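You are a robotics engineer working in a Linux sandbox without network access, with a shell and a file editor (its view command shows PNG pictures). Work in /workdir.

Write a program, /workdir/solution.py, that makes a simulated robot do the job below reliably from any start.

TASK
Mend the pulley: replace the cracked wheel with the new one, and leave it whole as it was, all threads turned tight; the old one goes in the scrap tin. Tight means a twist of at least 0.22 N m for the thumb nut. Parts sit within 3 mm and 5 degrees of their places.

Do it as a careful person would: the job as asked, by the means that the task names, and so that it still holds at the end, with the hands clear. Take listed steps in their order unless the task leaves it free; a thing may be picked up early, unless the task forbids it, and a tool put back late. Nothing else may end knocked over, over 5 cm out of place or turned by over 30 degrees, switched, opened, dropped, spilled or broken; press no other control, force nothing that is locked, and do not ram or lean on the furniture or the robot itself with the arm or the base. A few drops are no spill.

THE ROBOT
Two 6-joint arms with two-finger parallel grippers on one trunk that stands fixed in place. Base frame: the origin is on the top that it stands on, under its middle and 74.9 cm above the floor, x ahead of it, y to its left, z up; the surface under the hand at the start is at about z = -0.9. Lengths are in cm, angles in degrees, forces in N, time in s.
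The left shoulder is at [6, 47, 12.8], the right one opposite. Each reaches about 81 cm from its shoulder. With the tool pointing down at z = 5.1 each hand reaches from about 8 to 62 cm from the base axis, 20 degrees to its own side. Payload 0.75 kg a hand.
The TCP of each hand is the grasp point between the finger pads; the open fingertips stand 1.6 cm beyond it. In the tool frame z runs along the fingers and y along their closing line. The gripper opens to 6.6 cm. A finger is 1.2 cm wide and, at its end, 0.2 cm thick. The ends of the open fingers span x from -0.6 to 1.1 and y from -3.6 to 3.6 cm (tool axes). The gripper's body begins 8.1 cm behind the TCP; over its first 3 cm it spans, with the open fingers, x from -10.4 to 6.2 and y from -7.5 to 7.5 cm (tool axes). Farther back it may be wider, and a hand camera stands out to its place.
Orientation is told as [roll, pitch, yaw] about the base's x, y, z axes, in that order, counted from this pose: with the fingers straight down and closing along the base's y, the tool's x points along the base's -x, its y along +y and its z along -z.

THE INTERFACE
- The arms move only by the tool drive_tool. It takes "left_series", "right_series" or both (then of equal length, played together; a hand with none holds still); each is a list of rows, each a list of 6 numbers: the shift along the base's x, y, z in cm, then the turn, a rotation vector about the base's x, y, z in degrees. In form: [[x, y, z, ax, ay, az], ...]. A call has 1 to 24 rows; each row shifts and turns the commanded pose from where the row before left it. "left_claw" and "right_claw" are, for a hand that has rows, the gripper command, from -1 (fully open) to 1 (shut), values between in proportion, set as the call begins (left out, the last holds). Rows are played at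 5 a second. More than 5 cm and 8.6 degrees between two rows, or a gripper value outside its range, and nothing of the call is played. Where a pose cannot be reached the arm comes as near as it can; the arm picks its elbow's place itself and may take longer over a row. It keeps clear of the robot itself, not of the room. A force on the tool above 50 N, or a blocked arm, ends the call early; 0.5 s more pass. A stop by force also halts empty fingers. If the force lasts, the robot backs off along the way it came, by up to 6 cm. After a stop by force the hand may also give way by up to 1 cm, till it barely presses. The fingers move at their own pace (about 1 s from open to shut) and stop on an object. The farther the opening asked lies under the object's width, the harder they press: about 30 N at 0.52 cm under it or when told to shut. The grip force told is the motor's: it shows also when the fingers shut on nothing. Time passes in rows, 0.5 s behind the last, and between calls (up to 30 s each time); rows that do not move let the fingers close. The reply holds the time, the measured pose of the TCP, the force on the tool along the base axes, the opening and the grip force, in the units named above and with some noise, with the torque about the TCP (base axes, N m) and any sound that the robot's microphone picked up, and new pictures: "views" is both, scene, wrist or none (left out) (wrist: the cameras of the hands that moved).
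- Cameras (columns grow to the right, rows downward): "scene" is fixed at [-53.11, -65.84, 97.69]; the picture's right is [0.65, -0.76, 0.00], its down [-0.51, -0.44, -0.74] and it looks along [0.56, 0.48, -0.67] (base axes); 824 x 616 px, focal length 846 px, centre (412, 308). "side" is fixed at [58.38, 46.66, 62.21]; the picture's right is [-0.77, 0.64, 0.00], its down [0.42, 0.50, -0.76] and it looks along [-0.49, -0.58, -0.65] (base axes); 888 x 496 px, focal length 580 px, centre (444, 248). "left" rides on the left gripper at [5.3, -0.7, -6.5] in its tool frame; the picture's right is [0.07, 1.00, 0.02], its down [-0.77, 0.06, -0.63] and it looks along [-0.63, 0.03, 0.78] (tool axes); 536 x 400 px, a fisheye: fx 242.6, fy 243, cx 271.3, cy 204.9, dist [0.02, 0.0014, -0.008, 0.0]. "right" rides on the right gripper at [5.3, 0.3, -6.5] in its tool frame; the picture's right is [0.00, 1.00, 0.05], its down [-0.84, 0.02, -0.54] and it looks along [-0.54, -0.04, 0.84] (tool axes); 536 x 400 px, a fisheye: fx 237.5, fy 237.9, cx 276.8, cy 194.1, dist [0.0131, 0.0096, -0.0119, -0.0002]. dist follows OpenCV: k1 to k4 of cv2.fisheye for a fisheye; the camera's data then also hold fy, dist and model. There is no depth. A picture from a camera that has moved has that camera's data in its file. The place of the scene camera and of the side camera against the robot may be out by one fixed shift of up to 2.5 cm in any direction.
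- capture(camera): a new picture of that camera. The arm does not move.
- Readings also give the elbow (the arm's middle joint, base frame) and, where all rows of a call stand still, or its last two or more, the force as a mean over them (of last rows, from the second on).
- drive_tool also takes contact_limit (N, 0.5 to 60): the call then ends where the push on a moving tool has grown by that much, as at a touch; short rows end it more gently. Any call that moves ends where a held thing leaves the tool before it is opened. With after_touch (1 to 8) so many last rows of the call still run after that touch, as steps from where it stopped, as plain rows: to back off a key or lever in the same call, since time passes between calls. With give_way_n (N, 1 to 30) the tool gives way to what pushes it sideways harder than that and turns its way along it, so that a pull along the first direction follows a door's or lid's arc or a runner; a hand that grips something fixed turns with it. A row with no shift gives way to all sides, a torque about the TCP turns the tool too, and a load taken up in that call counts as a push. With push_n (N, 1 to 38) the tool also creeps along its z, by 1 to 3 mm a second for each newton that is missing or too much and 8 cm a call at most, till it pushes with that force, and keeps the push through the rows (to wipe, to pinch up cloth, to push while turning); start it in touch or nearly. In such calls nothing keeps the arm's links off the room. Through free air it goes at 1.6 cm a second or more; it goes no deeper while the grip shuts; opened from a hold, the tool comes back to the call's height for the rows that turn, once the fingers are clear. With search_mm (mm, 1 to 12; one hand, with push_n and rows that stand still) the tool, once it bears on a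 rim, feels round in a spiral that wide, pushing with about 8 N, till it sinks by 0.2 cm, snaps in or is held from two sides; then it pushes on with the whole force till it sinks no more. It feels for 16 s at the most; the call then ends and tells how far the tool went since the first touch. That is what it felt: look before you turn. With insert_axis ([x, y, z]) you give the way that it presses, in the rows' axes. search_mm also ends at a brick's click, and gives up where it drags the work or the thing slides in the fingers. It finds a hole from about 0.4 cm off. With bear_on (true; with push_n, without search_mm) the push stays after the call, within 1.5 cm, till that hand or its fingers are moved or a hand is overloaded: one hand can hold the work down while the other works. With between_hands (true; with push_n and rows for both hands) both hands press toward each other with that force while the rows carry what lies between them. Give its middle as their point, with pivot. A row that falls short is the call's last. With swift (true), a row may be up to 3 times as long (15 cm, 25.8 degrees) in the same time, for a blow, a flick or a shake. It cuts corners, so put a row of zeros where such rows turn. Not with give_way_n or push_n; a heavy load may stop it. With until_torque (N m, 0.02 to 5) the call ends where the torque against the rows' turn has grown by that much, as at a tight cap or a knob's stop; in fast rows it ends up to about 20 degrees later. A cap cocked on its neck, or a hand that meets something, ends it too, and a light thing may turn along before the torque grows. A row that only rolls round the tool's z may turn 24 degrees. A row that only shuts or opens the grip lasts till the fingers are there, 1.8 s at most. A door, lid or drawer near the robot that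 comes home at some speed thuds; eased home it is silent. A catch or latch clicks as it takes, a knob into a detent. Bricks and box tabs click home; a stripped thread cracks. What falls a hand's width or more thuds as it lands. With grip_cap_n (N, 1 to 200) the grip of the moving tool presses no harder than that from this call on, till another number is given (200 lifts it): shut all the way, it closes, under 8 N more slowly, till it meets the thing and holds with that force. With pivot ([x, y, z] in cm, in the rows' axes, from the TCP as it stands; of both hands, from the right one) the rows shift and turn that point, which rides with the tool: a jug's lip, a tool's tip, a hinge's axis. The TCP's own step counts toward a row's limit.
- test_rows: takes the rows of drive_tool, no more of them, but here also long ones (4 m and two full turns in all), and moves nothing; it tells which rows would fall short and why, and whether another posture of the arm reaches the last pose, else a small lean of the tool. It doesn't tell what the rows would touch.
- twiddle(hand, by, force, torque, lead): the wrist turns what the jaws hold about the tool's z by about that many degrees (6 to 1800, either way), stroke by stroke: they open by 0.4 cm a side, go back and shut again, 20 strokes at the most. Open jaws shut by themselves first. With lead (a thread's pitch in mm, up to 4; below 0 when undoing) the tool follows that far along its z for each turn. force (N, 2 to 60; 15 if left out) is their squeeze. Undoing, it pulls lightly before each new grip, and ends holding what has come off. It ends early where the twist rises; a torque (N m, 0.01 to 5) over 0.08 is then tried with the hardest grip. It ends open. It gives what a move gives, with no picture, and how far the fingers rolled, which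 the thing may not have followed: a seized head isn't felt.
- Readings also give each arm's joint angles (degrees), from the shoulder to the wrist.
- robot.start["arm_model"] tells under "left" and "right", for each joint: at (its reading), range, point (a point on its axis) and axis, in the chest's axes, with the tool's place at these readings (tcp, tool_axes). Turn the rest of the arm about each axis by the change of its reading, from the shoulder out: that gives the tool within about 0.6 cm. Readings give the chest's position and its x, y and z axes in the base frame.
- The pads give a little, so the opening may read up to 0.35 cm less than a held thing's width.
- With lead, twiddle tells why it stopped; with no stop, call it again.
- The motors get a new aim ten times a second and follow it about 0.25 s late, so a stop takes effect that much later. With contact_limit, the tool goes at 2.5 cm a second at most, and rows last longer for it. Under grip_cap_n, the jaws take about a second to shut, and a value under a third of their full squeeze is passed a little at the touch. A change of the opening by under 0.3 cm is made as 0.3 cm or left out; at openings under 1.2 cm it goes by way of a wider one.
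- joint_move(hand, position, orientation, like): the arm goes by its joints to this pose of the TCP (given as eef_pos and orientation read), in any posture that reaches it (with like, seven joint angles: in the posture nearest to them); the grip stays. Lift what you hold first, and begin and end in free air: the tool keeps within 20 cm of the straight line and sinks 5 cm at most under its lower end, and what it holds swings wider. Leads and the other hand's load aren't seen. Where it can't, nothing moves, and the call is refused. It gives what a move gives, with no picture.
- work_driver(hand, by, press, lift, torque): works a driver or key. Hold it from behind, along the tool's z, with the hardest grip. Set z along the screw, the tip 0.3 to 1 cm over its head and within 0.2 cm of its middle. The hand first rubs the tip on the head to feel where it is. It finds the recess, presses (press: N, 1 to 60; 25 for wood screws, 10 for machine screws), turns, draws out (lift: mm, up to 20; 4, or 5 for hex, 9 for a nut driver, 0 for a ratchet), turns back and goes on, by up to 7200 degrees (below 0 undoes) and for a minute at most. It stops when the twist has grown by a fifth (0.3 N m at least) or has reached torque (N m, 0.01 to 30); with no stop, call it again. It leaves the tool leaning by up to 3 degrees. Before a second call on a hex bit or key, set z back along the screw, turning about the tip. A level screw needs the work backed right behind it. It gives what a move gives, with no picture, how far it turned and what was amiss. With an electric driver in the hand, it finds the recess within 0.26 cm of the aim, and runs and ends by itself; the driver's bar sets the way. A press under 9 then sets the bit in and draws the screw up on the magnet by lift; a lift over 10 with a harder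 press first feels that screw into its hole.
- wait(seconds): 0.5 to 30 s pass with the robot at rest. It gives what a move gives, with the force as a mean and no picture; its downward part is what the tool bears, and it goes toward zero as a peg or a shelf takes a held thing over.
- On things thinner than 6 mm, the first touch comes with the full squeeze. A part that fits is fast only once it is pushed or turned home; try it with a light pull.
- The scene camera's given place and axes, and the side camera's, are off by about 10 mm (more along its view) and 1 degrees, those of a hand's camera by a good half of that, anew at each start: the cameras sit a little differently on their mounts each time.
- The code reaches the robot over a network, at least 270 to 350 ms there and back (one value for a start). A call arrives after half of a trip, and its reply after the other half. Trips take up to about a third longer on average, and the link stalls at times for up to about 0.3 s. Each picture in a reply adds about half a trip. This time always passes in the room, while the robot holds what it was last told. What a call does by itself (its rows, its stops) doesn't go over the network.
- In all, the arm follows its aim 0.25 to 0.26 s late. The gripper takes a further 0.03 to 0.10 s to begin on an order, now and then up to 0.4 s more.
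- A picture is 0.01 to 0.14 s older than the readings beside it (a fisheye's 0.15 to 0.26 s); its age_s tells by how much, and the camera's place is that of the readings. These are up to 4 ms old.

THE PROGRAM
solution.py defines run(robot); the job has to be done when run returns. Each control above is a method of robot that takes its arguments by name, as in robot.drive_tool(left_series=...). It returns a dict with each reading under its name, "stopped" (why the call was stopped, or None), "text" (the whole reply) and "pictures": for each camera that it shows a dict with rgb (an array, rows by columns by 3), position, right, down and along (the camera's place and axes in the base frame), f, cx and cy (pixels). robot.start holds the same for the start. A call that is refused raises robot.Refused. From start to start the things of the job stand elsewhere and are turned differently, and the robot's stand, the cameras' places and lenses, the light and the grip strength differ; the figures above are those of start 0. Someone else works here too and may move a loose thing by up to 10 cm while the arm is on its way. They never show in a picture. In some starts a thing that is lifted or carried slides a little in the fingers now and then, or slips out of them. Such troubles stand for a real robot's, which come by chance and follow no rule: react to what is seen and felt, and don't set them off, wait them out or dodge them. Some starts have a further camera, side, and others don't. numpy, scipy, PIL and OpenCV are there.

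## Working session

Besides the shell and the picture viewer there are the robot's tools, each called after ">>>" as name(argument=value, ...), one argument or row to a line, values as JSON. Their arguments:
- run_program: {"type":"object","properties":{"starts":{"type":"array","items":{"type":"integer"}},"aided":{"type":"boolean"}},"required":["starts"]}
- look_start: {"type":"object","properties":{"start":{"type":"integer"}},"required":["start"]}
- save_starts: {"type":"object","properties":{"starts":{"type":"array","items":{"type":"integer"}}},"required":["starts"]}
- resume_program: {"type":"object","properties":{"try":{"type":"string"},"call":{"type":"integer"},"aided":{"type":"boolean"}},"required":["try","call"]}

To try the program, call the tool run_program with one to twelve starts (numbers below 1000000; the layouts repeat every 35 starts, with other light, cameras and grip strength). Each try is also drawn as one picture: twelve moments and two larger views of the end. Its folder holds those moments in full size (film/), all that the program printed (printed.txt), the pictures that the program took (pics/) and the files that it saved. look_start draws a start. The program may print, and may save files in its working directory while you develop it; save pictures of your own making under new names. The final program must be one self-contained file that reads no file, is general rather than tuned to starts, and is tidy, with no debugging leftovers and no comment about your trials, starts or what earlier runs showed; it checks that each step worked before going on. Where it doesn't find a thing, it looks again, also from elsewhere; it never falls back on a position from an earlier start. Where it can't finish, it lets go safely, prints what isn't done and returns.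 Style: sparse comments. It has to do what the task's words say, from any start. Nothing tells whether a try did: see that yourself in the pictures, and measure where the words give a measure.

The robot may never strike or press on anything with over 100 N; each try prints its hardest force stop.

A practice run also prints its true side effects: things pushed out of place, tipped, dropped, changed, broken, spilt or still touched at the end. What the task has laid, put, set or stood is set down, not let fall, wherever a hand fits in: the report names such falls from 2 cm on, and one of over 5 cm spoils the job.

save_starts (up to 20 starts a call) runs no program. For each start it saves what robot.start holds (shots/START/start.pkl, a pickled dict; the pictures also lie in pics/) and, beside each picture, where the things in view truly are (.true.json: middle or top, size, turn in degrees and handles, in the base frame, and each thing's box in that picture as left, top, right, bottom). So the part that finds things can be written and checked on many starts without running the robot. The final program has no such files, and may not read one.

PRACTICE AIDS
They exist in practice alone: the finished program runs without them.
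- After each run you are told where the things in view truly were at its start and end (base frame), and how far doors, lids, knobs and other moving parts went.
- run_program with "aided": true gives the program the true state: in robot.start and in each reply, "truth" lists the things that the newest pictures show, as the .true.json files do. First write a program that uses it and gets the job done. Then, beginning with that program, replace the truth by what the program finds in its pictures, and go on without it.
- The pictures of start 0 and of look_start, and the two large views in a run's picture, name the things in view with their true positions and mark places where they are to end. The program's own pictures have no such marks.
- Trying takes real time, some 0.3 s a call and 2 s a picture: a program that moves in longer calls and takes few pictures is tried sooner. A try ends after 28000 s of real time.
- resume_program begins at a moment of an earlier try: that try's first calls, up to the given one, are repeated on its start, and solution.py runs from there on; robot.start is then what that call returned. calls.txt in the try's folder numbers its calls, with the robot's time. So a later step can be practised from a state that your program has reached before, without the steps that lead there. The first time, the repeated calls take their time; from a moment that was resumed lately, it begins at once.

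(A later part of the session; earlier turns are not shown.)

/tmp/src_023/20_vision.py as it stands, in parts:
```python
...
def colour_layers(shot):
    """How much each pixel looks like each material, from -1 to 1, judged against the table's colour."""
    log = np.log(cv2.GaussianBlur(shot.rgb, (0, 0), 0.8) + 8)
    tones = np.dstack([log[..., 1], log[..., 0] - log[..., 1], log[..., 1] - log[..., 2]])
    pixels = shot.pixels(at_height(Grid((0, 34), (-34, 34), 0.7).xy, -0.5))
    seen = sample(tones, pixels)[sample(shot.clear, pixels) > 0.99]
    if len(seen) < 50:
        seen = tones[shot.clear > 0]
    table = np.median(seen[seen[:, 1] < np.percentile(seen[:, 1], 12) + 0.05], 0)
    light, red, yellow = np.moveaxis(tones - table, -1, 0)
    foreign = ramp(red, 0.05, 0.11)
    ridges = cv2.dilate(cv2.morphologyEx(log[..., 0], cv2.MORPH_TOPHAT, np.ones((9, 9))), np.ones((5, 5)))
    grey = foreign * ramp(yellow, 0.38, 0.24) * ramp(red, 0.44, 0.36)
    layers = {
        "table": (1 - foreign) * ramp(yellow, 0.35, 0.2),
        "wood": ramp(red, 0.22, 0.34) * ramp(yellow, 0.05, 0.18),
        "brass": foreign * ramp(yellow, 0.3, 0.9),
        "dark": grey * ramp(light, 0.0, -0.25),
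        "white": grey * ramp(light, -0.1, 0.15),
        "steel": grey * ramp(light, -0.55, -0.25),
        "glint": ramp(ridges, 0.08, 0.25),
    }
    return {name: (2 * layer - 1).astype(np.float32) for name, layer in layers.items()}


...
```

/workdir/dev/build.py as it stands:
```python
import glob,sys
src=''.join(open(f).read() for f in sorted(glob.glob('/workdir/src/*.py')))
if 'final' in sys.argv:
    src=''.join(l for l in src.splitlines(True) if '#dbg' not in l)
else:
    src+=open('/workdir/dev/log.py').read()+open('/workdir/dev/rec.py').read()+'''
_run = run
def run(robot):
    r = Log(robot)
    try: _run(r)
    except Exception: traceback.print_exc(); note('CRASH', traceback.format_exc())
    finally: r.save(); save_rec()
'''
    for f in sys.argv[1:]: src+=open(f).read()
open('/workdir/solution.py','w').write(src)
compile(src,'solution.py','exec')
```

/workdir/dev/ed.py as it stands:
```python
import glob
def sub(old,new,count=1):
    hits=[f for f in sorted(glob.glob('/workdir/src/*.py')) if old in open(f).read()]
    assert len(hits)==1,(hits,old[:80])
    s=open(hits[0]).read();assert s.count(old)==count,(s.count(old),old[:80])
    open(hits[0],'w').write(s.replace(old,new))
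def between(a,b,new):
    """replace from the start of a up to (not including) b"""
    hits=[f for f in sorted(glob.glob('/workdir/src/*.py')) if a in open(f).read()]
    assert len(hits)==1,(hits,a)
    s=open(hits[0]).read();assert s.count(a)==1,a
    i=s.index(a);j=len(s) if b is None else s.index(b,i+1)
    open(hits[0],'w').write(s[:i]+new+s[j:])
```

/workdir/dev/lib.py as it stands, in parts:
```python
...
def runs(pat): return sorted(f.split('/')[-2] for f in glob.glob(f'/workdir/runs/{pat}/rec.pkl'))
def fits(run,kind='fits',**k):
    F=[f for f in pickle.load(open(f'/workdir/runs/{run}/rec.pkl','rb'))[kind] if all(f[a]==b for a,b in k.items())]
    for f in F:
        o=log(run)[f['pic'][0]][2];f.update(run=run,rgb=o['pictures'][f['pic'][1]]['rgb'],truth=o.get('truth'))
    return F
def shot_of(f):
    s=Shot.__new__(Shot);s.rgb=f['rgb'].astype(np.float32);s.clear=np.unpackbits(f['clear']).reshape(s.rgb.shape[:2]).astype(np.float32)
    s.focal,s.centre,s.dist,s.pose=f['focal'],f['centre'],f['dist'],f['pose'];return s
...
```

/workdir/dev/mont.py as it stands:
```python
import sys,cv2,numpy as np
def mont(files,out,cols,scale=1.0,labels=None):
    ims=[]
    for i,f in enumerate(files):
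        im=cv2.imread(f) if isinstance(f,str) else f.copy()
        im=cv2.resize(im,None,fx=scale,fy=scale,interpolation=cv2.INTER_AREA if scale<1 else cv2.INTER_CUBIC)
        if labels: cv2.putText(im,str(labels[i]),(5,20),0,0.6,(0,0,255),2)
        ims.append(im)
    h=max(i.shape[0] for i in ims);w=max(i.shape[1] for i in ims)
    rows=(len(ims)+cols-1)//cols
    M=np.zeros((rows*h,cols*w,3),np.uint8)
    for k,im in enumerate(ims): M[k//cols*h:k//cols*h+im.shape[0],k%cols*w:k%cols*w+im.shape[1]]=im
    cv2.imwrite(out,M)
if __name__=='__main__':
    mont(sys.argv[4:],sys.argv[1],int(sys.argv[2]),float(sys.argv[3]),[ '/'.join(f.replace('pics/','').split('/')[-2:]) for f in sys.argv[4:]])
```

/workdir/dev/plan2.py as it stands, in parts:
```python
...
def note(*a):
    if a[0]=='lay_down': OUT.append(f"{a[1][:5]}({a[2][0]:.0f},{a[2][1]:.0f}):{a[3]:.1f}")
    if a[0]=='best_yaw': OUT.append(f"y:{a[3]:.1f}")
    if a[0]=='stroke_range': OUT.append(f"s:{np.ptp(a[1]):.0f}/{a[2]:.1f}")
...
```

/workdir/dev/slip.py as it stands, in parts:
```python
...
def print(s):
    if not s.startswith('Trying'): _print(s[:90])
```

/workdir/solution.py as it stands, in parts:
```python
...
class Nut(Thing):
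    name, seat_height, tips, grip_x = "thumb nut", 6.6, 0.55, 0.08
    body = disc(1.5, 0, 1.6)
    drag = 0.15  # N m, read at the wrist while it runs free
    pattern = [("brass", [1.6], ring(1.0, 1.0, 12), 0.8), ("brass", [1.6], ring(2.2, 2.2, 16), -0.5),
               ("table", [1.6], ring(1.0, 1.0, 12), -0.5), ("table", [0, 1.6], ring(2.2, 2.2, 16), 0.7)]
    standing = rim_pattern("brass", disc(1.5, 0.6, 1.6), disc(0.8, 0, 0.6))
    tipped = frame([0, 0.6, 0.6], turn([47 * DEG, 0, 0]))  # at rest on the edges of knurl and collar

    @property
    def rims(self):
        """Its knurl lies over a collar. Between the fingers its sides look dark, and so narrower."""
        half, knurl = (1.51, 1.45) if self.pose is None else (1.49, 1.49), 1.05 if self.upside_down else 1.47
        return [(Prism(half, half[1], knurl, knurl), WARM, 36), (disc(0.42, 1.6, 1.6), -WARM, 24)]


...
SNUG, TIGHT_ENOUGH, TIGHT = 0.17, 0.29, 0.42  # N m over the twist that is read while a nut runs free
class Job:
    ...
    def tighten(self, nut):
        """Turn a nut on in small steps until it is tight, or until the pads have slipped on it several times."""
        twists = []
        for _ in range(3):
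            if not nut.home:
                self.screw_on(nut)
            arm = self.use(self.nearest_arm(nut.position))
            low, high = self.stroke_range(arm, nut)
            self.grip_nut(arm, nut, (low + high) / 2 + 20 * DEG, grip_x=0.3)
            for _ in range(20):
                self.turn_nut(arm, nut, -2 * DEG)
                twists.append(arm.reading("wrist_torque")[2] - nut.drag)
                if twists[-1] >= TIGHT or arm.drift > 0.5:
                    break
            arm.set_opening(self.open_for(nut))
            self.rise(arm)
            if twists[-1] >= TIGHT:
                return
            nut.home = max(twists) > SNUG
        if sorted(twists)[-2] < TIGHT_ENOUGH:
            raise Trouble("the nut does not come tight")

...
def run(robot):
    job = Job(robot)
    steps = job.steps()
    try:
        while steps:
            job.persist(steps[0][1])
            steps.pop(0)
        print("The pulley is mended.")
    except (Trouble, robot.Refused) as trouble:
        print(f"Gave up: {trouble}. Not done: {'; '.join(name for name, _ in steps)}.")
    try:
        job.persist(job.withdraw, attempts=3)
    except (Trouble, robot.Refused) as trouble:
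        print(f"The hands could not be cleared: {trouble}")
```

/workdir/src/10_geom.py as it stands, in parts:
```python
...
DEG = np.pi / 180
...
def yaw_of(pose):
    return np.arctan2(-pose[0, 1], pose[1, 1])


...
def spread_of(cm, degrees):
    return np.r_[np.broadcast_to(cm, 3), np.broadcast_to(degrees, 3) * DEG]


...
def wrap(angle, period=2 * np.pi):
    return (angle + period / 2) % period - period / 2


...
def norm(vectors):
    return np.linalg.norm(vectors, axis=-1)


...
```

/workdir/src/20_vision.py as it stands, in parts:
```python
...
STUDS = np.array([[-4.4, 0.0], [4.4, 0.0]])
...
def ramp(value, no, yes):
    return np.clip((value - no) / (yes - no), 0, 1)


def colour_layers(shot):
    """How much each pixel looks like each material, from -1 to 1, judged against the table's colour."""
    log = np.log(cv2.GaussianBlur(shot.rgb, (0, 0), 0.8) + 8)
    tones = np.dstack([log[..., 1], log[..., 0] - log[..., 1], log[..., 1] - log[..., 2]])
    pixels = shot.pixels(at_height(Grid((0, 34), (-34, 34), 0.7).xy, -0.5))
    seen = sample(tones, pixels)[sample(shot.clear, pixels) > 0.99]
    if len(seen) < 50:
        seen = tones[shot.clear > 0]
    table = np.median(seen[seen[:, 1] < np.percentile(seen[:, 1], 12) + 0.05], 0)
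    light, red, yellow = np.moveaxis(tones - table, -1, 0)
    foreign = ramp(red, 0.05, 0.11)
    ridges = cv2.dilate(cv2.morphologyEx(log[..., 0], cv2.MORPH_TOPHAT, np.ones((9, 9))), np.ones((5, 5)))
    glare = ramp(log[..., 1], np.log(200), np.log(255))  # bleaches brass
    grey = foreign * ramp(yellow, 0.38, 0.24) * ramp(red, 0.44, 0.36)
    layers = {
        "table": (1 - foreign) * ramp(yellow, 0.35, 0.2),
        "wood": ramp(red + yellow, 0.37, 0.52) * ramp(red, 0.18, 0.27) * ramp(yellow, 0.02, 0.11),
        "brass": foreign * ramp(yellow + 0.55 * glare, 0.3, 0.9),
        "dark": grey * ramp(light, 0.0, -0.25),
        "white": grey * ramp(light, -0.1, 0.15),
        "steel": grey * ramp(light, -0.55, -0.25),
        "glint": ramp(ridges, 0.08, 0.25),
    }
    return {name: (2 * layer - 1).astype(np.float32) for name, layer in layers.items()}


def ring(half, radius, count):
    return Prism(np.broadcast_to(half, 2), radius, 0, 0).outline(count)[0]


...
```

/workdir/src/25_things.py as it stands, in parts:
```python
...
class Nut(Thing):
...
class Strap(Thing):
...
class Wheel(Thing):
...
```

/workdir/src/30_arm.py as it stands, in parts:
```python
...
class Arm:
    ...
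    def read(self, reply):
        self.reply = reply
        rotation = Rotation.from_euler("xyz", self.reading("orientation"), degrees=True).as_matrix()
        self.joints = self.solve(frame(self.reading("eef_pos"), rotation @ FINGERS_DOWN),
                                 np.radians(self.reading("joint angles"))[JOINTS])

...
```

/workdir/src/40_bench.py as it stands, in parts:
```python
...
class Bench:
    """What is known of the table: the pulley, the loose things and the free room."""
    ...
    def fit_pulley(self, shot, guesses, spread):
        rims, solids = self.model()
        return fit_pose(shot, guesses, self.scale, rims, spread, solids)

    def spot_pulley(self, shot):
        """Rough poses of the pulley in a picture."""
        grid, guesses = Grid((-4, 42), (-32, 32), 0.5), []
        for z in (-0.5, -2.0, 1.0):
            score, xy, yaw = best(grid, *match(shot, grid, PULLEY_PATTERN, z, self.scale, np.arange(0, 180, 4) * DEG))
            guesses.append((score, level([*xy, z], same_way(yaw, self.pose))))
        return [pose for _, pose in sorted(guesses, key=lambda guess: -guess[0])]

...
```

```bash
cd /workdir && cat > dev/cw4.py <<'EOF'
exec(open('/workdir/dev/lib.py').read())
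from multiprocessing import Pool
def one(r):
    out=[]
    try: F=fits(r,'fits',outer='sight');B=fits(r,'shots')[-1]['bench']
    except Exception as e: return out
    for f in F[:4]:
        s=shot_of(f);b=Bench();G=b.spot_pulley(s)
        ref=f['result'][0] if f['result'][1]>.7 else B
        d=[(norm(g[:2,3]-ref[:2,3]),abs(wrap(yaw_of(g)-yaw_of(ref),np.pi))/DEG) for g in G]
        out.append((r,f['pic'][0],f['result'][1],np.array(d).ravel()))
    return out
with Pool(2,maxtasksperchild=4) as P: O=sum(P.map(one,runs('02[1-4]*')+runs('029*')+runs('030*'),chunksize=1),[])
print(len(O),sum(o[2]>.7 for o in O))
D=np.array([o[3] for o in O if o[2]>.7]);print(np.percentile(D[:,:2],[50,90,99,100],axis=0).T)
for o in O:
    if o[2]<.7 or o[3][0]>2.5 or o[3][1]>9: print(*o)
EOF
time python dev/cw4.py
```

```text
232 228
[[ 0.98  2.93  7.27 12.24]
 [ 1.11  3.93  7.78 18.3 ]]
021_start103 6 0.9 [3.86 4.74 2.34 0.74 1.29 0.74]
021_start104 11 0.8698630136986302 [ 3.29  0.6   1.79  7.4  24.04 19.4 ]
021_start105 13 0.7389162561576355 [3.22 0.81 2.51 0.81 1.8  3.19]
021_start107 13 0.6456692913385826 [ 1.95  0.69  9.37 76.69  0.68  3.31]
021_start108 11 0.9270833333333334 [3.72 2.27 1.72 1.73 0.65 1.73]
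021_start108 13 0.9224137931034483 [3.68 2.77 1.45 1.23 0.14 1.23]
021_start109 13 1.0 [6.48 0.73 6.95 4.73 7.47 0.73]
021_start22 13 0.8796296296296297 [3.65 0.12 7.29 0.12 5.23 0.12]
022_start104 11 0.8590604026845637 [ 2.61  0.64  1.6   3.36 23.95 19.36]
022_start22 13 0.8928571428571429 [6.75 0.17 4.69 0.17 3.5  0.17]
022_start86 4 0.9322916666666666 [12.24  1.48  9.72  1.48  2.23  1.48]
022_start93 6 0.65 [4.25 2.5  3.78 6.5  3.94 6.5 ]
022_start95 13 0.9931506849315068 [3.67 2.59 2.56 1.41 0.98 1.41]
022_start98 6 0.7943661971830986 [3.11 1.08 1.55 1.08 4.9  1.08]
022_start99 11 0.9416666666666667 [3.86 2.42 2.38 2.42 1.4  6.42]
022_start99 13 0.9707317073170731 [2.51 4.3  0.94 4.3  1.39 8.3 ]
023_start141 6 0.9397163120567376 [2.7  1.22 1.3  1.22 4.21 1.22]
023_start143 11 0.9428571428571428 [2.66 5.05 2.93 1.05 3.82 1.05]
023_start143 13 0.9891304347826086 [ 7.46  0.39 10.39  0.39  8.91  0.39]
023_start144 13 1.0 [5.24 5.11 6.22 5.11 5.72 9.11]
023_start145 13 0.9735099337748344 [ 2.68  2.3   1.28  2.3   1.6  14.3 ]
023_start147 11 0.9908256880733946 [2.65 0.14 0.95 0.14 1.81 0.14]
029_start283 11 0.9583333333333334 [2.78 1.15 1.85 1.15 1.04 5.15]
029_start285 11 0.98989898989899 [3.43 0.89 2.64 3.11 1.45 3.11]
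029_start291 11 0.898989898989899 [3.11 1.47 1.62 5.47 0.28 9.47]
029_start291 13 0.9613733905579399 [3.3  5.29 1.35 1.29 1.04 9.29]
030_start258 11 0.9364161849710982 [3.02 0.11 1.52 0.11 0.55 0.11]
030_start258 13 0.7710843373493976 [2.94 1.87 1.83 1.87 0.27 1.87]
030_start259 11 0.7391304347826086 [ 8.73 18.3  10.21 14.3   7.26 22.3 ]
030_start259 13 0.9054054054054054 [2.92 2.06 1.4  2.06 0.44 2.06]
030_start263 6 0.8850574712643678 [3.06 2.73 1.99 2.73 0.98 2.73]
030_start264 13 0.6275862068965518 [2.3  0.78 0.91 0.78 0.34 0.78]
030_start265 4 0.14634146341463414 [30.4   3.01 30.83  7.01 31.44  7.01]
030_start265 6 0.7459016393442623 [5.21 0.07 7.27 0.07 3.63 0.07]
030_start266 11 0.8909090909090909 [ 3.18  0.12 31.34 71.88 28.11  8.12]
real	0m45.636s
user	1m25.971s
sys	0m3.309s
```

```bash
cd /workdir && cat > dev/cw5.py <<'EOF'
exec(open('/workdir/dev/lib.py').read())
import inspect
from multiprocessing import Pool
src=open('/workdir/src/20_vision.py').read();src=src[src.index('def colour_layers'):src.index('def ring')]
new=colour_layers
exec(src.replace('ramp(red + yellow, 0.37, 0.52) * ramp(red, 0.18, 0.27) * ramp(yellow, 0.02, 0.11)','ramp(red, 0.22, 0.34) * ramp(yellow, 0.05, 0.18)').replace('ramp(yellow + 0.55 * glare, 0.3, 0.9)','ramp(yellow,0.3,0.9)'))
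old=colour_layers
def one(r):
    out=[]
    try: F=fits(r,'fits',outer='sight')
    except Exception as e: return out
    for f in F[:4]:
        row=[]
        for fn in (old,new):
            s=shot_of(f);s.layers=fn(s);b=Bench()
            b.things=[*(Nut(1.,st) for st in STUDS),Strap(1.,np.zeros(2)),*(Wheel(1.,st) for st in STUDS)]
            for p in b.things: p.seated=p.home=True
            row.append(b.fit_pulley(s,b.spot_pulley(s),spread_of(1.5,4))[1])
        out.append(row)
    return out
with Pool(2,maxtasksperchild=4) as P: O=[o for o in P.map(one,runs('02[1-4]*')+runs('029*')+runs('030*'),chunksize=1) if len(o)==4]
O=np.array(O);print(O.shape,(O>.7).mean(0),np.bincount((O[...,0]>.7).sum(1)),np.bincount((O[...,1]>.7).sum(1)))
EOF
time python dev/cw5.py
```

```text
(58, 4, 2) [[0.98 0.98]
 [0.98 0.98]
 [0.97 0.98]
 [0.84 0.88]] [ 0  0  0 13 45] [ 0  0  0 10 48]
real	1m41.864s
user	3m17.619s
sys	0m3.164s
```

```bash
cd /workdir && python dev/build.py final && awk 'length>120' solution.py | wc -l && grep -c "note(\|#dbg\|truth\|pickle\|open(" solution.py; python -c "import solution" && wc -l solution.py && md5sum solution.py && cp solution.py /workdir/dev/final_a.py
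```

```text
0
0
1582 solution.py
e5de2d1d6c304128a026f1937c40a2c8  solution.py
```

>>> run_program(
  starts=[292,293,294,295,296,297,298,299,300,301,302,303],
)

```text
start 292: the program ran to its end; ended at 1089 s after 611 calls; force stops 0; side effects: none; picture: runs/031_start292/film.png
truly, at the start (base frame, cm): wheel middle [13.8, 13.7, 3.8], turned -84.0 degrees; wheel middle [2.6, 16.9, 0.1], turned 36.0 degrees; pulley strap middle [14.2, 9.5, 5.2], turned -84.0 degrees; thumb nut middle [13.8, 13.7, 6.4], turned -84.0 degrees; thumb nut middle [14.7, 5.3, 6.4], turned -84.0 degrees; cracked wheel middle [14.7, 5.3, 3.8], turned -84.0 degrees; scrap tin top [24.6, -24.2, -0.2], turned -111.0 degrees; leaflet middle [41.4, 16.5, 12.5], turned -75.0 degrees; scrap tin middle [24.6, -24.2, 0.7], turned -111.0 degrees
truly, at the end (base frame, cm): wheel middle [13.8, 13.7, 3.8], turned -84.0 degrees; wheel middle [14.7, 5.3, 3.8], turned -93.0 degrees; pulley strap middle [14.2, 9.4, 5.2], turned -84.0 degrees; thumb nut middle [13.8, 13.7, 6.4], turned -54.0 degrees; thumb nut middle [14.7, 5.3, 6.4], turned -121.0 degrees; cracked wheel middle [24.6, -23.7, 0.5], turned -171.0 degrees; scrap tin top [24.6, -24.2, -0.2], turned -111.0 degrees; scrap tin middle [24.6, -24.2, 0.7], turned -111.0 degrees; leaflet middle [41.4, 16.5, 12.5], turned -75.0 degrees
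Trying again: the new wheel is not seen under the hand
Trying again: the new wheel sits askew in the fingers
The pulley is mended.

start 293: the program ran to its end; ended at 1300 s after 745 calls; force stops 0; side effects: none; picture: runs/031_start293/film.png
truly, at the start (base frame, cm): wheel middle [-0.4, -21.9, 0.0], turned 170.0 degrees; wheel middle [14.2, 3.0, 3.9], turned -95.0 degrees; pulley strap middle [14.5, 7.4, 5.4], turned -95.0 degrees; thumb nut middle [14.9, 11.8, 6.6], turned -95.0 degrees; thumb nut middle [14.2, 3.0, 6.6], turned -95.0 degrees; cracked wheel middle [14.9, 11.8, 3.9], turned -95.0 degrees; scrap tin top [12.0, -20.8, -0.3], turned -86.0 degrees; leaflet middle [41.3, 1.9, 12.6], turned -87.0 degrees; scrap tin middle [12.0, -20.8, 0.7], turned -86.0 degrees
truly, at the end (base frame, cm): wheel middle [14.9, 11.7, 3.9], turned 100.0 degrees; wheel middle [14.2, 3.0, 3.9], turned -95.0 degrees; pulley strap middle [14.5, 7.5, 5.4], turned -95.0 degrees; thumb nut middle [14.9, 11.8, 6.6], turned 33.0 degrees; thumb nut middle [14.2, 3.0, 6.6], turned 35.0 degrees; cracked wheel middle [12.2, -20.4, 0.4], turned 44.0 degrees; scrap tin top [12.0, -20.8, -0.3], turned -86.0 degrees; scrap tin middle [12.0, -20.8, 0.7], turned -86.0 degrees; leaflet middle [41.3, 1.9, 12.6], turned -87.0 degrees
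Trying again: the new wheel is not seen under the hand
The pulley is mended.

start 294: the program ran to its end; ended at 1129 s after 645 calls; force stops 0; side effects: none; picture: runs/031_start294/film.png
truly, at the start (base frame, cm): wheel middle [5.2, -12.9, 0.7], turned -89.0 degrees; wheel middle [17.7, 6.8, 4.8], turned -91.0 degrees; pulley strap middle [17.8, 11.4, 6.3], turned -91.0 degrees; thumb nut middle [17.9, 16.0, 7.7], turned -91.0 degrees; thumb nut middle [17.7, 6.8, 7.7], turned -91.0 degrees; cracked wheel middle [17.9, 16.0, 4.8], turned -91.0 degrees; scrap tin top [24.7, -13.3, 0.4], turned -94.0 degrees; leaflet middle [48.1, 3.1, 12.8], turned -79.0 degrees; scrap tin middle [24.7, -13.3, 1.3], turned -94.0 degrees
truly, at the end (base frame, cm): wheel middle [17.9, 15.9, 4.8], turned -139.0 degrees; wheel middle [17.7, 6.8, 4.8], turned -91.0 degrees; pulley strap middle [17.9, 11.3, 6.3], turned -91.0 degrees; thumb nut middle [17.9, 16.0, 7.7], turned -79.0 degrees; thumb nut middle [17.7, 6.8, 7.7], turned -127.0 degrees; cracked wheel middle [24.9, -13.5, 1.1], turned -164.0 degrees; scrap tin top [24.7, -13.3, 0.4], turned -94.0 degrees; scrap tin middle [24.7, -13.3, 1.3], turned -94.0 degrees; leaflet middle [48.1, 3.1, 12.8], turned -79.0 degrees
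The pulley is mended.

start 295: the program ran to its end; ended at 1268 s after 690 calls; force stops 0; side effects: none; picture: runs/031_start295/film.png
truly, at the start (base frame, cm): wheel middle [3.1, -14.9, 0.0], turned -90.0 degrees; wheel middle [15.4, -5.4, 4.0], turned -85.0 degrees; pulley strap middle [15.0, -0.9, 5.5], turned -85.0 degrees; thumb nut middle [14.6, 3.7, 6.8], turned -85.0 degrees; thumb nut middle [15.4, -5.4, 6.8], turned -85.0 degrees; cracked wheel middle [14.6, 3.7, 4.0], turned -85.0 degrees; scrap tin top [14.9, -28.4, -0.4], turned 34.0 degrees; leaflet middle [41.4, -0.8, 11.7], turned -107.0 degrees; scrap tin middle [14.9, -28.4, 0.5], turned 34.0 degrees
truly, at the end (base frame, cm): wheel middle [14.6, 3.7, 4.0], turned -55.0 degrees; wheel middle [15.4, -5.4, 4.0], turned -85.0 degrees; pulley strap middle [15.0, -1.0, 5.5], turned -84.0 degrees; thumb nut middle [14.6, 3.7, 6.8], turned 71.0 degrees; thumb nut middle [15.4, -5.4, 6.8], turned 80.0 degrees; cracked wheel middle [15.3, -28.0, 0.3], turned -87.0 degrees; scrap tin top [14.9, -28.4, -0.4], turned 34.0 degrees; scrap tin middle [14.9, -28.4, 0.5], turned 34.0 degrees; leaflet middle [41.4, -0.8, 11.7], turned -107.0 degrees
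Trying again: stopped in row 10 (right hand): the held thing left the tool; the commanded pose is now the measured one
Trying again: the thread did not take
Trying again: the thumb nut is not seen under the hand
The pulley is mended.

start 296: the program ran to its end; ended at 1106 s after 601 calls; force stops 0; side effects: none; picture: runs/031_start296/film.png
truly, at the start (base frame, cm): wheel middle [17.9, -1.7, 3.5], turned -89.0 degrees; wheel middle [4.8, -9.6, -0.3], turned 133.0 degrees; pulley strap middle [18.0, -5.9, 4.9], turned -89.0 degrees; thumb nut middle [17.9, -1.7, 6.1], turned -89.0 degrees; thumb nut middle [18.1, -10.1, 6.1], turned -89.0 degrees; cracked wheel middle [18.1, -10.1, 3.5], turned -89.0 degrees; scrap tin top [16.9, -25.6, -0.6], turned -74.0 degrees; scrap tin middle [16.9, -25.6, 0.3], turned -74.0 degrees
truly, at the end (base frame, cm): wheel middle [17.9, -1.7, 3.5], turned -89.0 degrees; wheel middle [18.1, -10.1, 3.5], turned -106.0 degrees; pulley strap middle [18.0, -5.9, 4.9], turned -89.0 degrees; thumb nut middle [17.9, -1.7, 6.1], turned 61.0 degrees; thumb nut middle [18.1, -10.1, 6.1], turned 48.0 degrees; cracked wheel middle [16.9, -25.5, 0.1], turned -131.0 degrees; scrap tin top [16.9, -25.6, -0.6], turned -74.0 degrees; scrap tin middle [16.9, -25.6, 0.3], turned -74.0 degrees; leaflet middle [45.1, 5.1, 11.6], turned -78.0 degrees
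The pulley is mended.

start 297: the program ran to its end; ended at 1185 s after 690 calls; force stops 0; side effects: none; picture: runs/031_start297/film.png
truly, at the start (base frame, cm): wheel middle [1.9, -10.7, -0.2], turned -164.0 degrees; wheel middle [16.7, -4.3, 3.7], turned -93.0 degrees; pulley strap middle [16.9, 0.0, 5.1], turned -93.0 degrees; thumb nut middle [17.2, 4.3, 6.3], turned -93.0 degrees; thumb nut middle [16.7, -4.3, 6.3], turned -93.0 degrees; cracked wheel middle [17.2, 4.3, 3.7], turned -93.0 degrees; scrap tin top [19.3, -26.7, -0.5], turned -108.0 degrees; leaflet middle [45.8, 6.9, 12.0], turned -86.0 degrees; scrap tin middle [19.3, -26.7, 0.4], turned -108.0 degrees
truly, at the end (base frame, cm): wheel middle [17.1, 4.3, 3.7], turned 170.0 degrees; wheel middle [16.7, -4.3, 3.7], turned -93.0 degrees; pulley strap middle [17.0, 0.0, 5.1], turned -93.0 degrees; thumb nut middle [17.2, 4.3, 6.3], turned 114.0 degrees; thumb nut middle [16.7, -4.3, 6.3], turned 124.0 degrees; cracked wheel middle [19.7, -25.8, 0.2], turned -163.0 degrees; scrap tin top [19.3, -26.7, -0.5], turned -108.0 degrees; scrap tin middle [19.3, -26.7, 0.4], turned -108.0 degrees; leaflet middle [45.8, 6.9, 12.0], turned -86.0 degrees
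Trying again: the new wheel sits askew in the fingers
The pulley is mended.

start 298: the program ran to its end; ended at 1076 s after 602 calls; force stops 0; side effects: none; picture: runs/031_start298/film.png
truly, at the start (base frame, cm): wheel middle [17.7, 7.6, 4.2], turned -89.0 degrees; wheel middle [7.5, -15.5, 0.5], turned 169.0 degrees; pulley strap middle [17.8, 3.3, 5.7], turned -89.0 degrees; thumb nut middle [17.7, 7.6, 6.9], turned -89.0 degrees; thumb nut middle [17.8, -1.0, 6.9], turned -89.0 degrees; cracked wheel middle [17.8, -1.0, 4.2], turned -89.0 degrees; scrap tin top [21.3, -16.0, 0.1], turned 89.0 degrees; leaflet middle [45.2, -7.9, 13.4], turned -93.0 degrees; scrap tin middle [21.3, -16.0, 1.1], turned 89.0 degrees
truly, at the end (base frame, cm): wheel middle [17.7, 7.6, 4.2], turned -89.0 degrees; wheel middle [17.8, -1.0, 4.2], turned 169.0 degrees; pulley strap middle [17.7, 3.2, 5.7], turned -90.0 degrees; thumb nut middle [17.7, 7.6, 6.9], turned 175.0 degrees; thumb nut middle [17.8, -1.0, 6.9], turned 166.0 degrees; cracked wheel middle [21.2, -15.9, 0.8], turned -151.0 degrees; scrap tin top [21.3, -16.0, 0.1], turned 89.0 degrees; scrap tin middle [21.3, -16.0, 1.1], turned 89.0 degrees; leaflet middle [45.2, -7.9, 13.4], turned -93.0 degrees
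The pulley is mended.

start 299: the program ran to its end; ended at 1245 s after 733 calls; force stops 0; side effects: none; picture: runs/031_start299/film.png
truly, at the start (base frame, cm): wheel middle [4.6, -18.8, -0.1], turned 44.0 degrees; wheel middle [18.4, -1.1, 3.9], turned -84.0 degrees; pulley strap middle [18.0, 3.4, 5.3], turned -84.0 degrees; thumb nut middle [17.6, 7.8, 6.6], turned -84.0 degrees; thumb nut middle [18.4, -1.1, 6.6], turned -84.0 degrees; cracked wheel middle [17.6, 7.8, 3.9], turned -84.0 degrees; scrap tin top [18.6, -20.2, -0.5], turned 171.0 degrees; leaflet middle [42.4, 13.2, 12.8], turned -99.0 degrees; scrap tin middle [18.6, -20.2, 0.5], turned 171.0 degrees
truly, at the end (base frame, cm): wheel middle [17.6, 7.9, 3.9], turned 177.0 degrees; wheel middle [18.4, -1.1, 3.9], turned -84.0 degrees; pulley strap middle [17.9, 3.3, 5.3], turned -84.0 degrees; thumb nut middle [17.6, 7.8, 6.6], turned -79.0 degrees; thumb nut middle [18.4, -1.1, 6.6], turned -73.0 degrees; cracked wheel middle [18.9, -20.3, 0.3], turned 61.0 degrees; scrap tin top [18.6, -20.2, -0.5], turned 171.0 degrees; scrap tin middle [18.6, -20.2, 0.5], turned 171.0 degrees; leaflet middle [42.4, 13.2, 12.8], turned -99.0 degrees
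Trying again: the new wheel sits askew in the fingers
The pulley is mended.

start 300: the program ran to its end; ended at 1127 s after 671 calls; force stops 0; side effects: none; picture: runs/031_start300/film.png
truly, at the start (base frame, cm): wheel middle [24.0, -7.0, -0.1], turned -55.0 degrees; wheel middle [10.9, -6.2, 3.5], turned 84.0 degrees; pulley strap middle [10.4, -10.3, 4.9], turned 84.0 degrees; thumb nut middle [10.0, -14.3, 6.1], turned 84.0 degrees; thumb nut middle [10.9, -6.2, 6.1], turned 84.0 degrees; cracked wheel middle [10.0, -14.3, 3.5], turned 84.0 degrees; scrap tin top [13.3, 19.2, -0.4], turned -7.0 degrees
truly, at the end (base frame, cm): wheel middle [10.0, -14.4, 3.5], turned -20.0 degrees; wheel middle [10.9, -6.2, 3.5], turned 84.0 degrees; pulley strap middle [10.5, -10.4, 4.9], turned 84.0 degrees; thumb nut middle [10.0, -14.3, 6.1], turned -14.0 degrees; thumb nut middle [10.9, -6.2, 6.1], turned 117.0 degrees; cracked wheel middle [13.0, 18.3, 0.3], turned 9.0 degrees; scrap tin top [13.3, 19.1, -0.4], turned -7.0 degrees; scrap tin middle [13.3, 19.1, 0.6], turned -7.0 degrees
The pulley is mended.

start 301: the program ran to its end; ended at 1121 s after 634 calls; force stops 0; side effects: none; picture: runs/031_start301/film.png
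truly, at the start (base frame, cm): wheel middle [13.4, 12.6, 4.0], turned -88.0 degrees; wheel middle [0.2, 13.4, 0.3], turned 123.0 degrees; pulley strap middle [13.5, 8.4, 5.4], turned -88.0 degrees; thumb nut middle [13.4, 12.6, 6.6], turned -88.0 degrees; thumb nut middle [13.7, 4.2, 6.6], turned -88.0 degrees; cracked wheel middle [13.7, 4.2, 4.0], turned -88.0 degrees; scrap tin top [17.8, -15.2, 0.0], turned -112.0 degrees; leaflet middle [42.9, 6.1, 13.8], turned -79.0 degrees; scrap tin middle [17.8, -15.2, 1.0], turned -112.0 degrees
truly, at the end (base frame, cm): wheel middle [13.4, 12.6, 4.0], turned -88.0 degrees; wheel middle [13.6, 4.2, 4.0], turned 76.0 degrees; pulley strap middle [13.5, 8.3, 5.4], turned -88.0 degrees; thumb nut middle [13.4, 12.6, 6.6], turned 132.0 degrees; thumb nut middle [13.7, 4.2, 6.6], turned 142.0 degrees; cracked wheel middle [17.7, -15.3, 0.7], turned -173.0 degrees; scrap tin top [17.8, -15.2, 0.0], turned -112.0 degrees; scrap tin middle [17.8, -15.2, 1.0], turned -112.0 degrees; leaflet middle [42.9, 6.1, 13.8], turned -79.0 degrees
Trying again: the fingers came off the nut
The pulley is mended.

start 302: the program ran to its end; ended at 1173 s after 700 calls; force stops 0; side effects: none; picture: runs/031_start302/film.png
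truly, at the start (base frame, cm): wheel middle [1.1, -23.4, 0.5], turned -113.0 degrees; wheel middle [17.6, -0.7, 4.4], turned -90.0 degrees; pulley strap middle [17.6, 3.7, 5.9], turned -90.0 degrees; thumb nut middle [17.6, 8.1, 7.1], turned -90.0 degrees; thumb nut middle [17.6, -0.7, 7.1], turned -90.0 degrees; cracked wheel middle [17.6, 8.1, 4.4], turned -90.0 degrees; scrap tin top [27.4, -20.8, 0.2], turned -107.0 degrees; leaflet middle [47.1, 14.8, 12.2], turned -98.0 degrees; scrap tin middle [27.4, -20.8, 1.2], turned -107.0 degrees
truly, at the end (base frame, cm): wheel middle [17.5, 8.1, 4.4], turned 99.0 degrees; wheel middle [17.6, -0.7, 4.4], turned -90.0 degrees; pulley strap middle [17.5, 3.6, 5.9], turned -90.0 degrees; thumb nut middle [17.6, 8.1, 7.1], turned 162.0 degrees; thumb nut middle [17.6, -0.7, 7.1], turned -149.0 degrees; cracked wheel middle [27.4, -21.1, 0.9], turned 44.0 degrees; scrap tin top [27.5, -21.0, 0.2], turned -107.0 degrees; scrap tin middle [27.5, -21.0, 1.2], turned -107.0 degrees; leaflet middle [47.1, 14.8, 12.2], turned -98.0 degrees
Trying again: stopped in row 8 (left hand): the held thing left the tool; the commanded pose is now the measured one
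The pulley is mended.

start 303: the program ran to its end; ended at 1104 s after 628 calls; force stops 0; side effects: none; picture: runs/031_start303/film.png
truly, at the start (base frame, cm): wheel middle [31.4, -7.2, 0.3], turned -148.0 degrees; wheel middle [15.5, -6.0, 4.1], turned 94.0 degrees; pulley strap middle [15.8, -10.4, 5.5], turned 94.0 degrees; thumb nut middle [16.1, -14.7, 6.8], turned 94.0 degrees; thumb nut middle [15.5, -6.0, 6.8], turned 94.0 degrees; cracked wheel middle [16.1, -14.7, 4.1], turned 94.0 degrees; scrap tin top [21.6, 17.3, -0.1], turned 165.0 degrees; scrap tin middle [21.6, 17.3, 0.8], turned 165.0 degrees
truly, at the end (base frame, cm): wheel middle [16.2, -14.7, 4.1], turned -114.0 degrees; wheel middle [15.5, -6.0, 4.1], turned 94.0 degrees; pulley strap middle [15.9, -10.4, 5.5], turned 94.0 degrees; thumb nut middle [16.1, -14.7, 6.8], turned -138.0 degrees; thumb nut middle [15.5, -6.0, 6.8], turned -142.0 degrees; cracked wheel middle [21.9, 16.7, 0.6], turned 14.0 degrees; scrap tin top [21.7, 17.2, -0.1], turned 165.0 degrees; scrap tin middle [21.7, 17.2, 0.8], turned 165.0 degrees
The pulley is mended.
```

```bash
cd /workdir && ls runs/031_start292 && tail -8 runs/031_start292/calls.txt | cut -c1-400; cat dev/tight.py
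```

```text
calls.txt
film
film.png
pics
printed.txt
solution.py
604 1077.0 s drive_tool
605 1078.2 s drive_tool
606 1079.4 s drive_tool
607 1081.0 s drive_tool
608 1082.1 s drive_tool
609 1083.4 s drive_tool
610 1085.2 s drive_tool
611 1088.9 s drive_tool
exec(open('/workdir/dev/lib.py').read())
import re
for r in runs(sys.argv[1]):
    L=log(r)
    for l in open(f'/workdir/runs/{r}/notes.txt'):
        if ' twists ' in l:
            c=int(l[1:].split()[0]);h='left' if 'left_series' in L[c][1] else 'right';p=np.array(L[c][2][h+'_eef_pos'][:2])
            def yaw(i):
                T=[t for t in L[i][2].get('truth',[]) if t['name']=='thumb nut' and norm(t['centre'][:2]-p)<2];return int(T[0]['yaw']) if T else None
            a=max(i for i in range(c+1) if h+"_claw" in L[i][1])
            print(r[9:],c,p.round(),yaw(a-1),"turned",(yaw(a-1)-yaw(c+1)+180)%360-180,[L[i][2][h+"_wrist_torque"][2] for i in range(a+1,c+1)])
```

View /workdir/runs/031_start295/film.png

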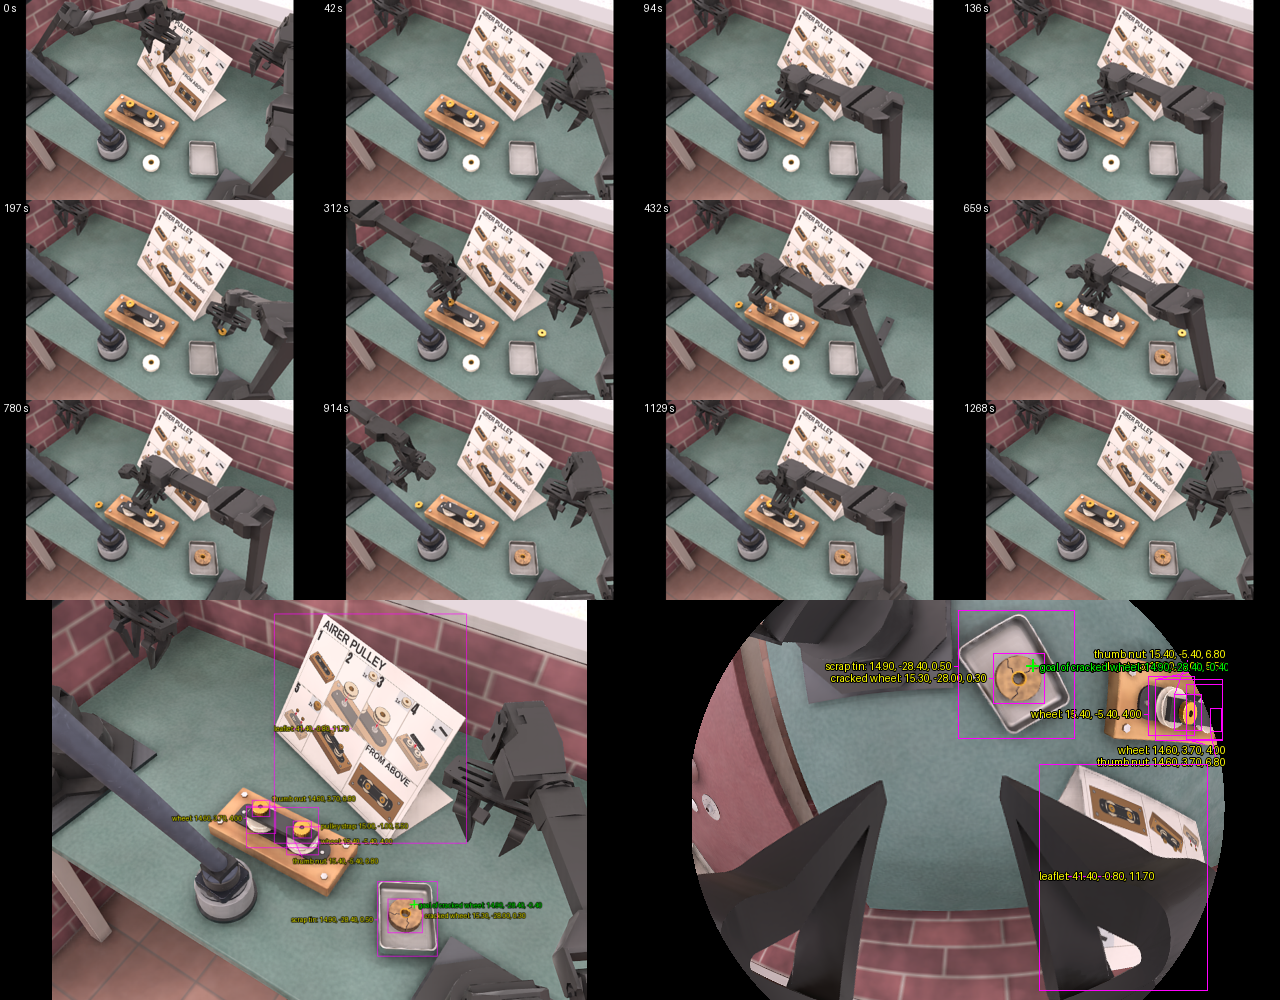

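```bash
cd /workdir && python - <<'EOF'
exec(open('/workdir/dev/ed.py').read())
sub('''            if twists[-1] >= TIGHT:
                return
            nut.home = max(twists) > SNUG
        if sorted(twists)[-2] < TIGHT_ENOUGH:
''','''            nut.twist = twists[-1]
            if nut.twist >= TIGHT:
                return
            nut.home = max(twists) > SNUG
        nut.twist = sorted(twists)[-2]
        if nut.twist < TIGHT_ENOUGH:
''')
sub('''    drag = 0.15  # N m, read at the wrist while it runs free
''','''    drag, twist = 0.15, 0.0  # N m: read at the wrist while it runs free, and over that when it was tightened
''')
sub('''        print("The pulley is mended.")
''','''        print(f"The pulley is mended; its nuts took {job.nuts[0].twist:.2f} and {job.nuts[1].twist:.2f} N m.")
''')
EOF
python dev/build.py final && awk 'length>120' solution.py | wc -l; python -c "import solution" && diff solution.py dev/final_a.py; cp solution.py dev/final_b.py
```

```text
0
444c444
<     drag, twist = 0.15, 0.0  # N m: read at the wrist while it runs free, and over that when it was tightened
---
>     drag = 0.15  # N m, read at the wrist while it runs free
1524,1525c1524
<             nut.twist = twists[-1]
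<             if nut.twist >= TIGHT:
---
>             if twists[-1] >= TIGHT:
1528,1529c1527
<         nut.twist = sorted(twists)[-2]
<         if nut.twist < TIGHT_ENOUGH:
---
>         if sorted(twists)[-2] < TIGHT_ENOUGH:
1578c1576
<         print(f"The pulley is mended; its nuts took {job.nuts[0].twist:.2f} and {job.nuts[1].twist:.2f} N m.")
---
>         print("The pulley is mended.")
```

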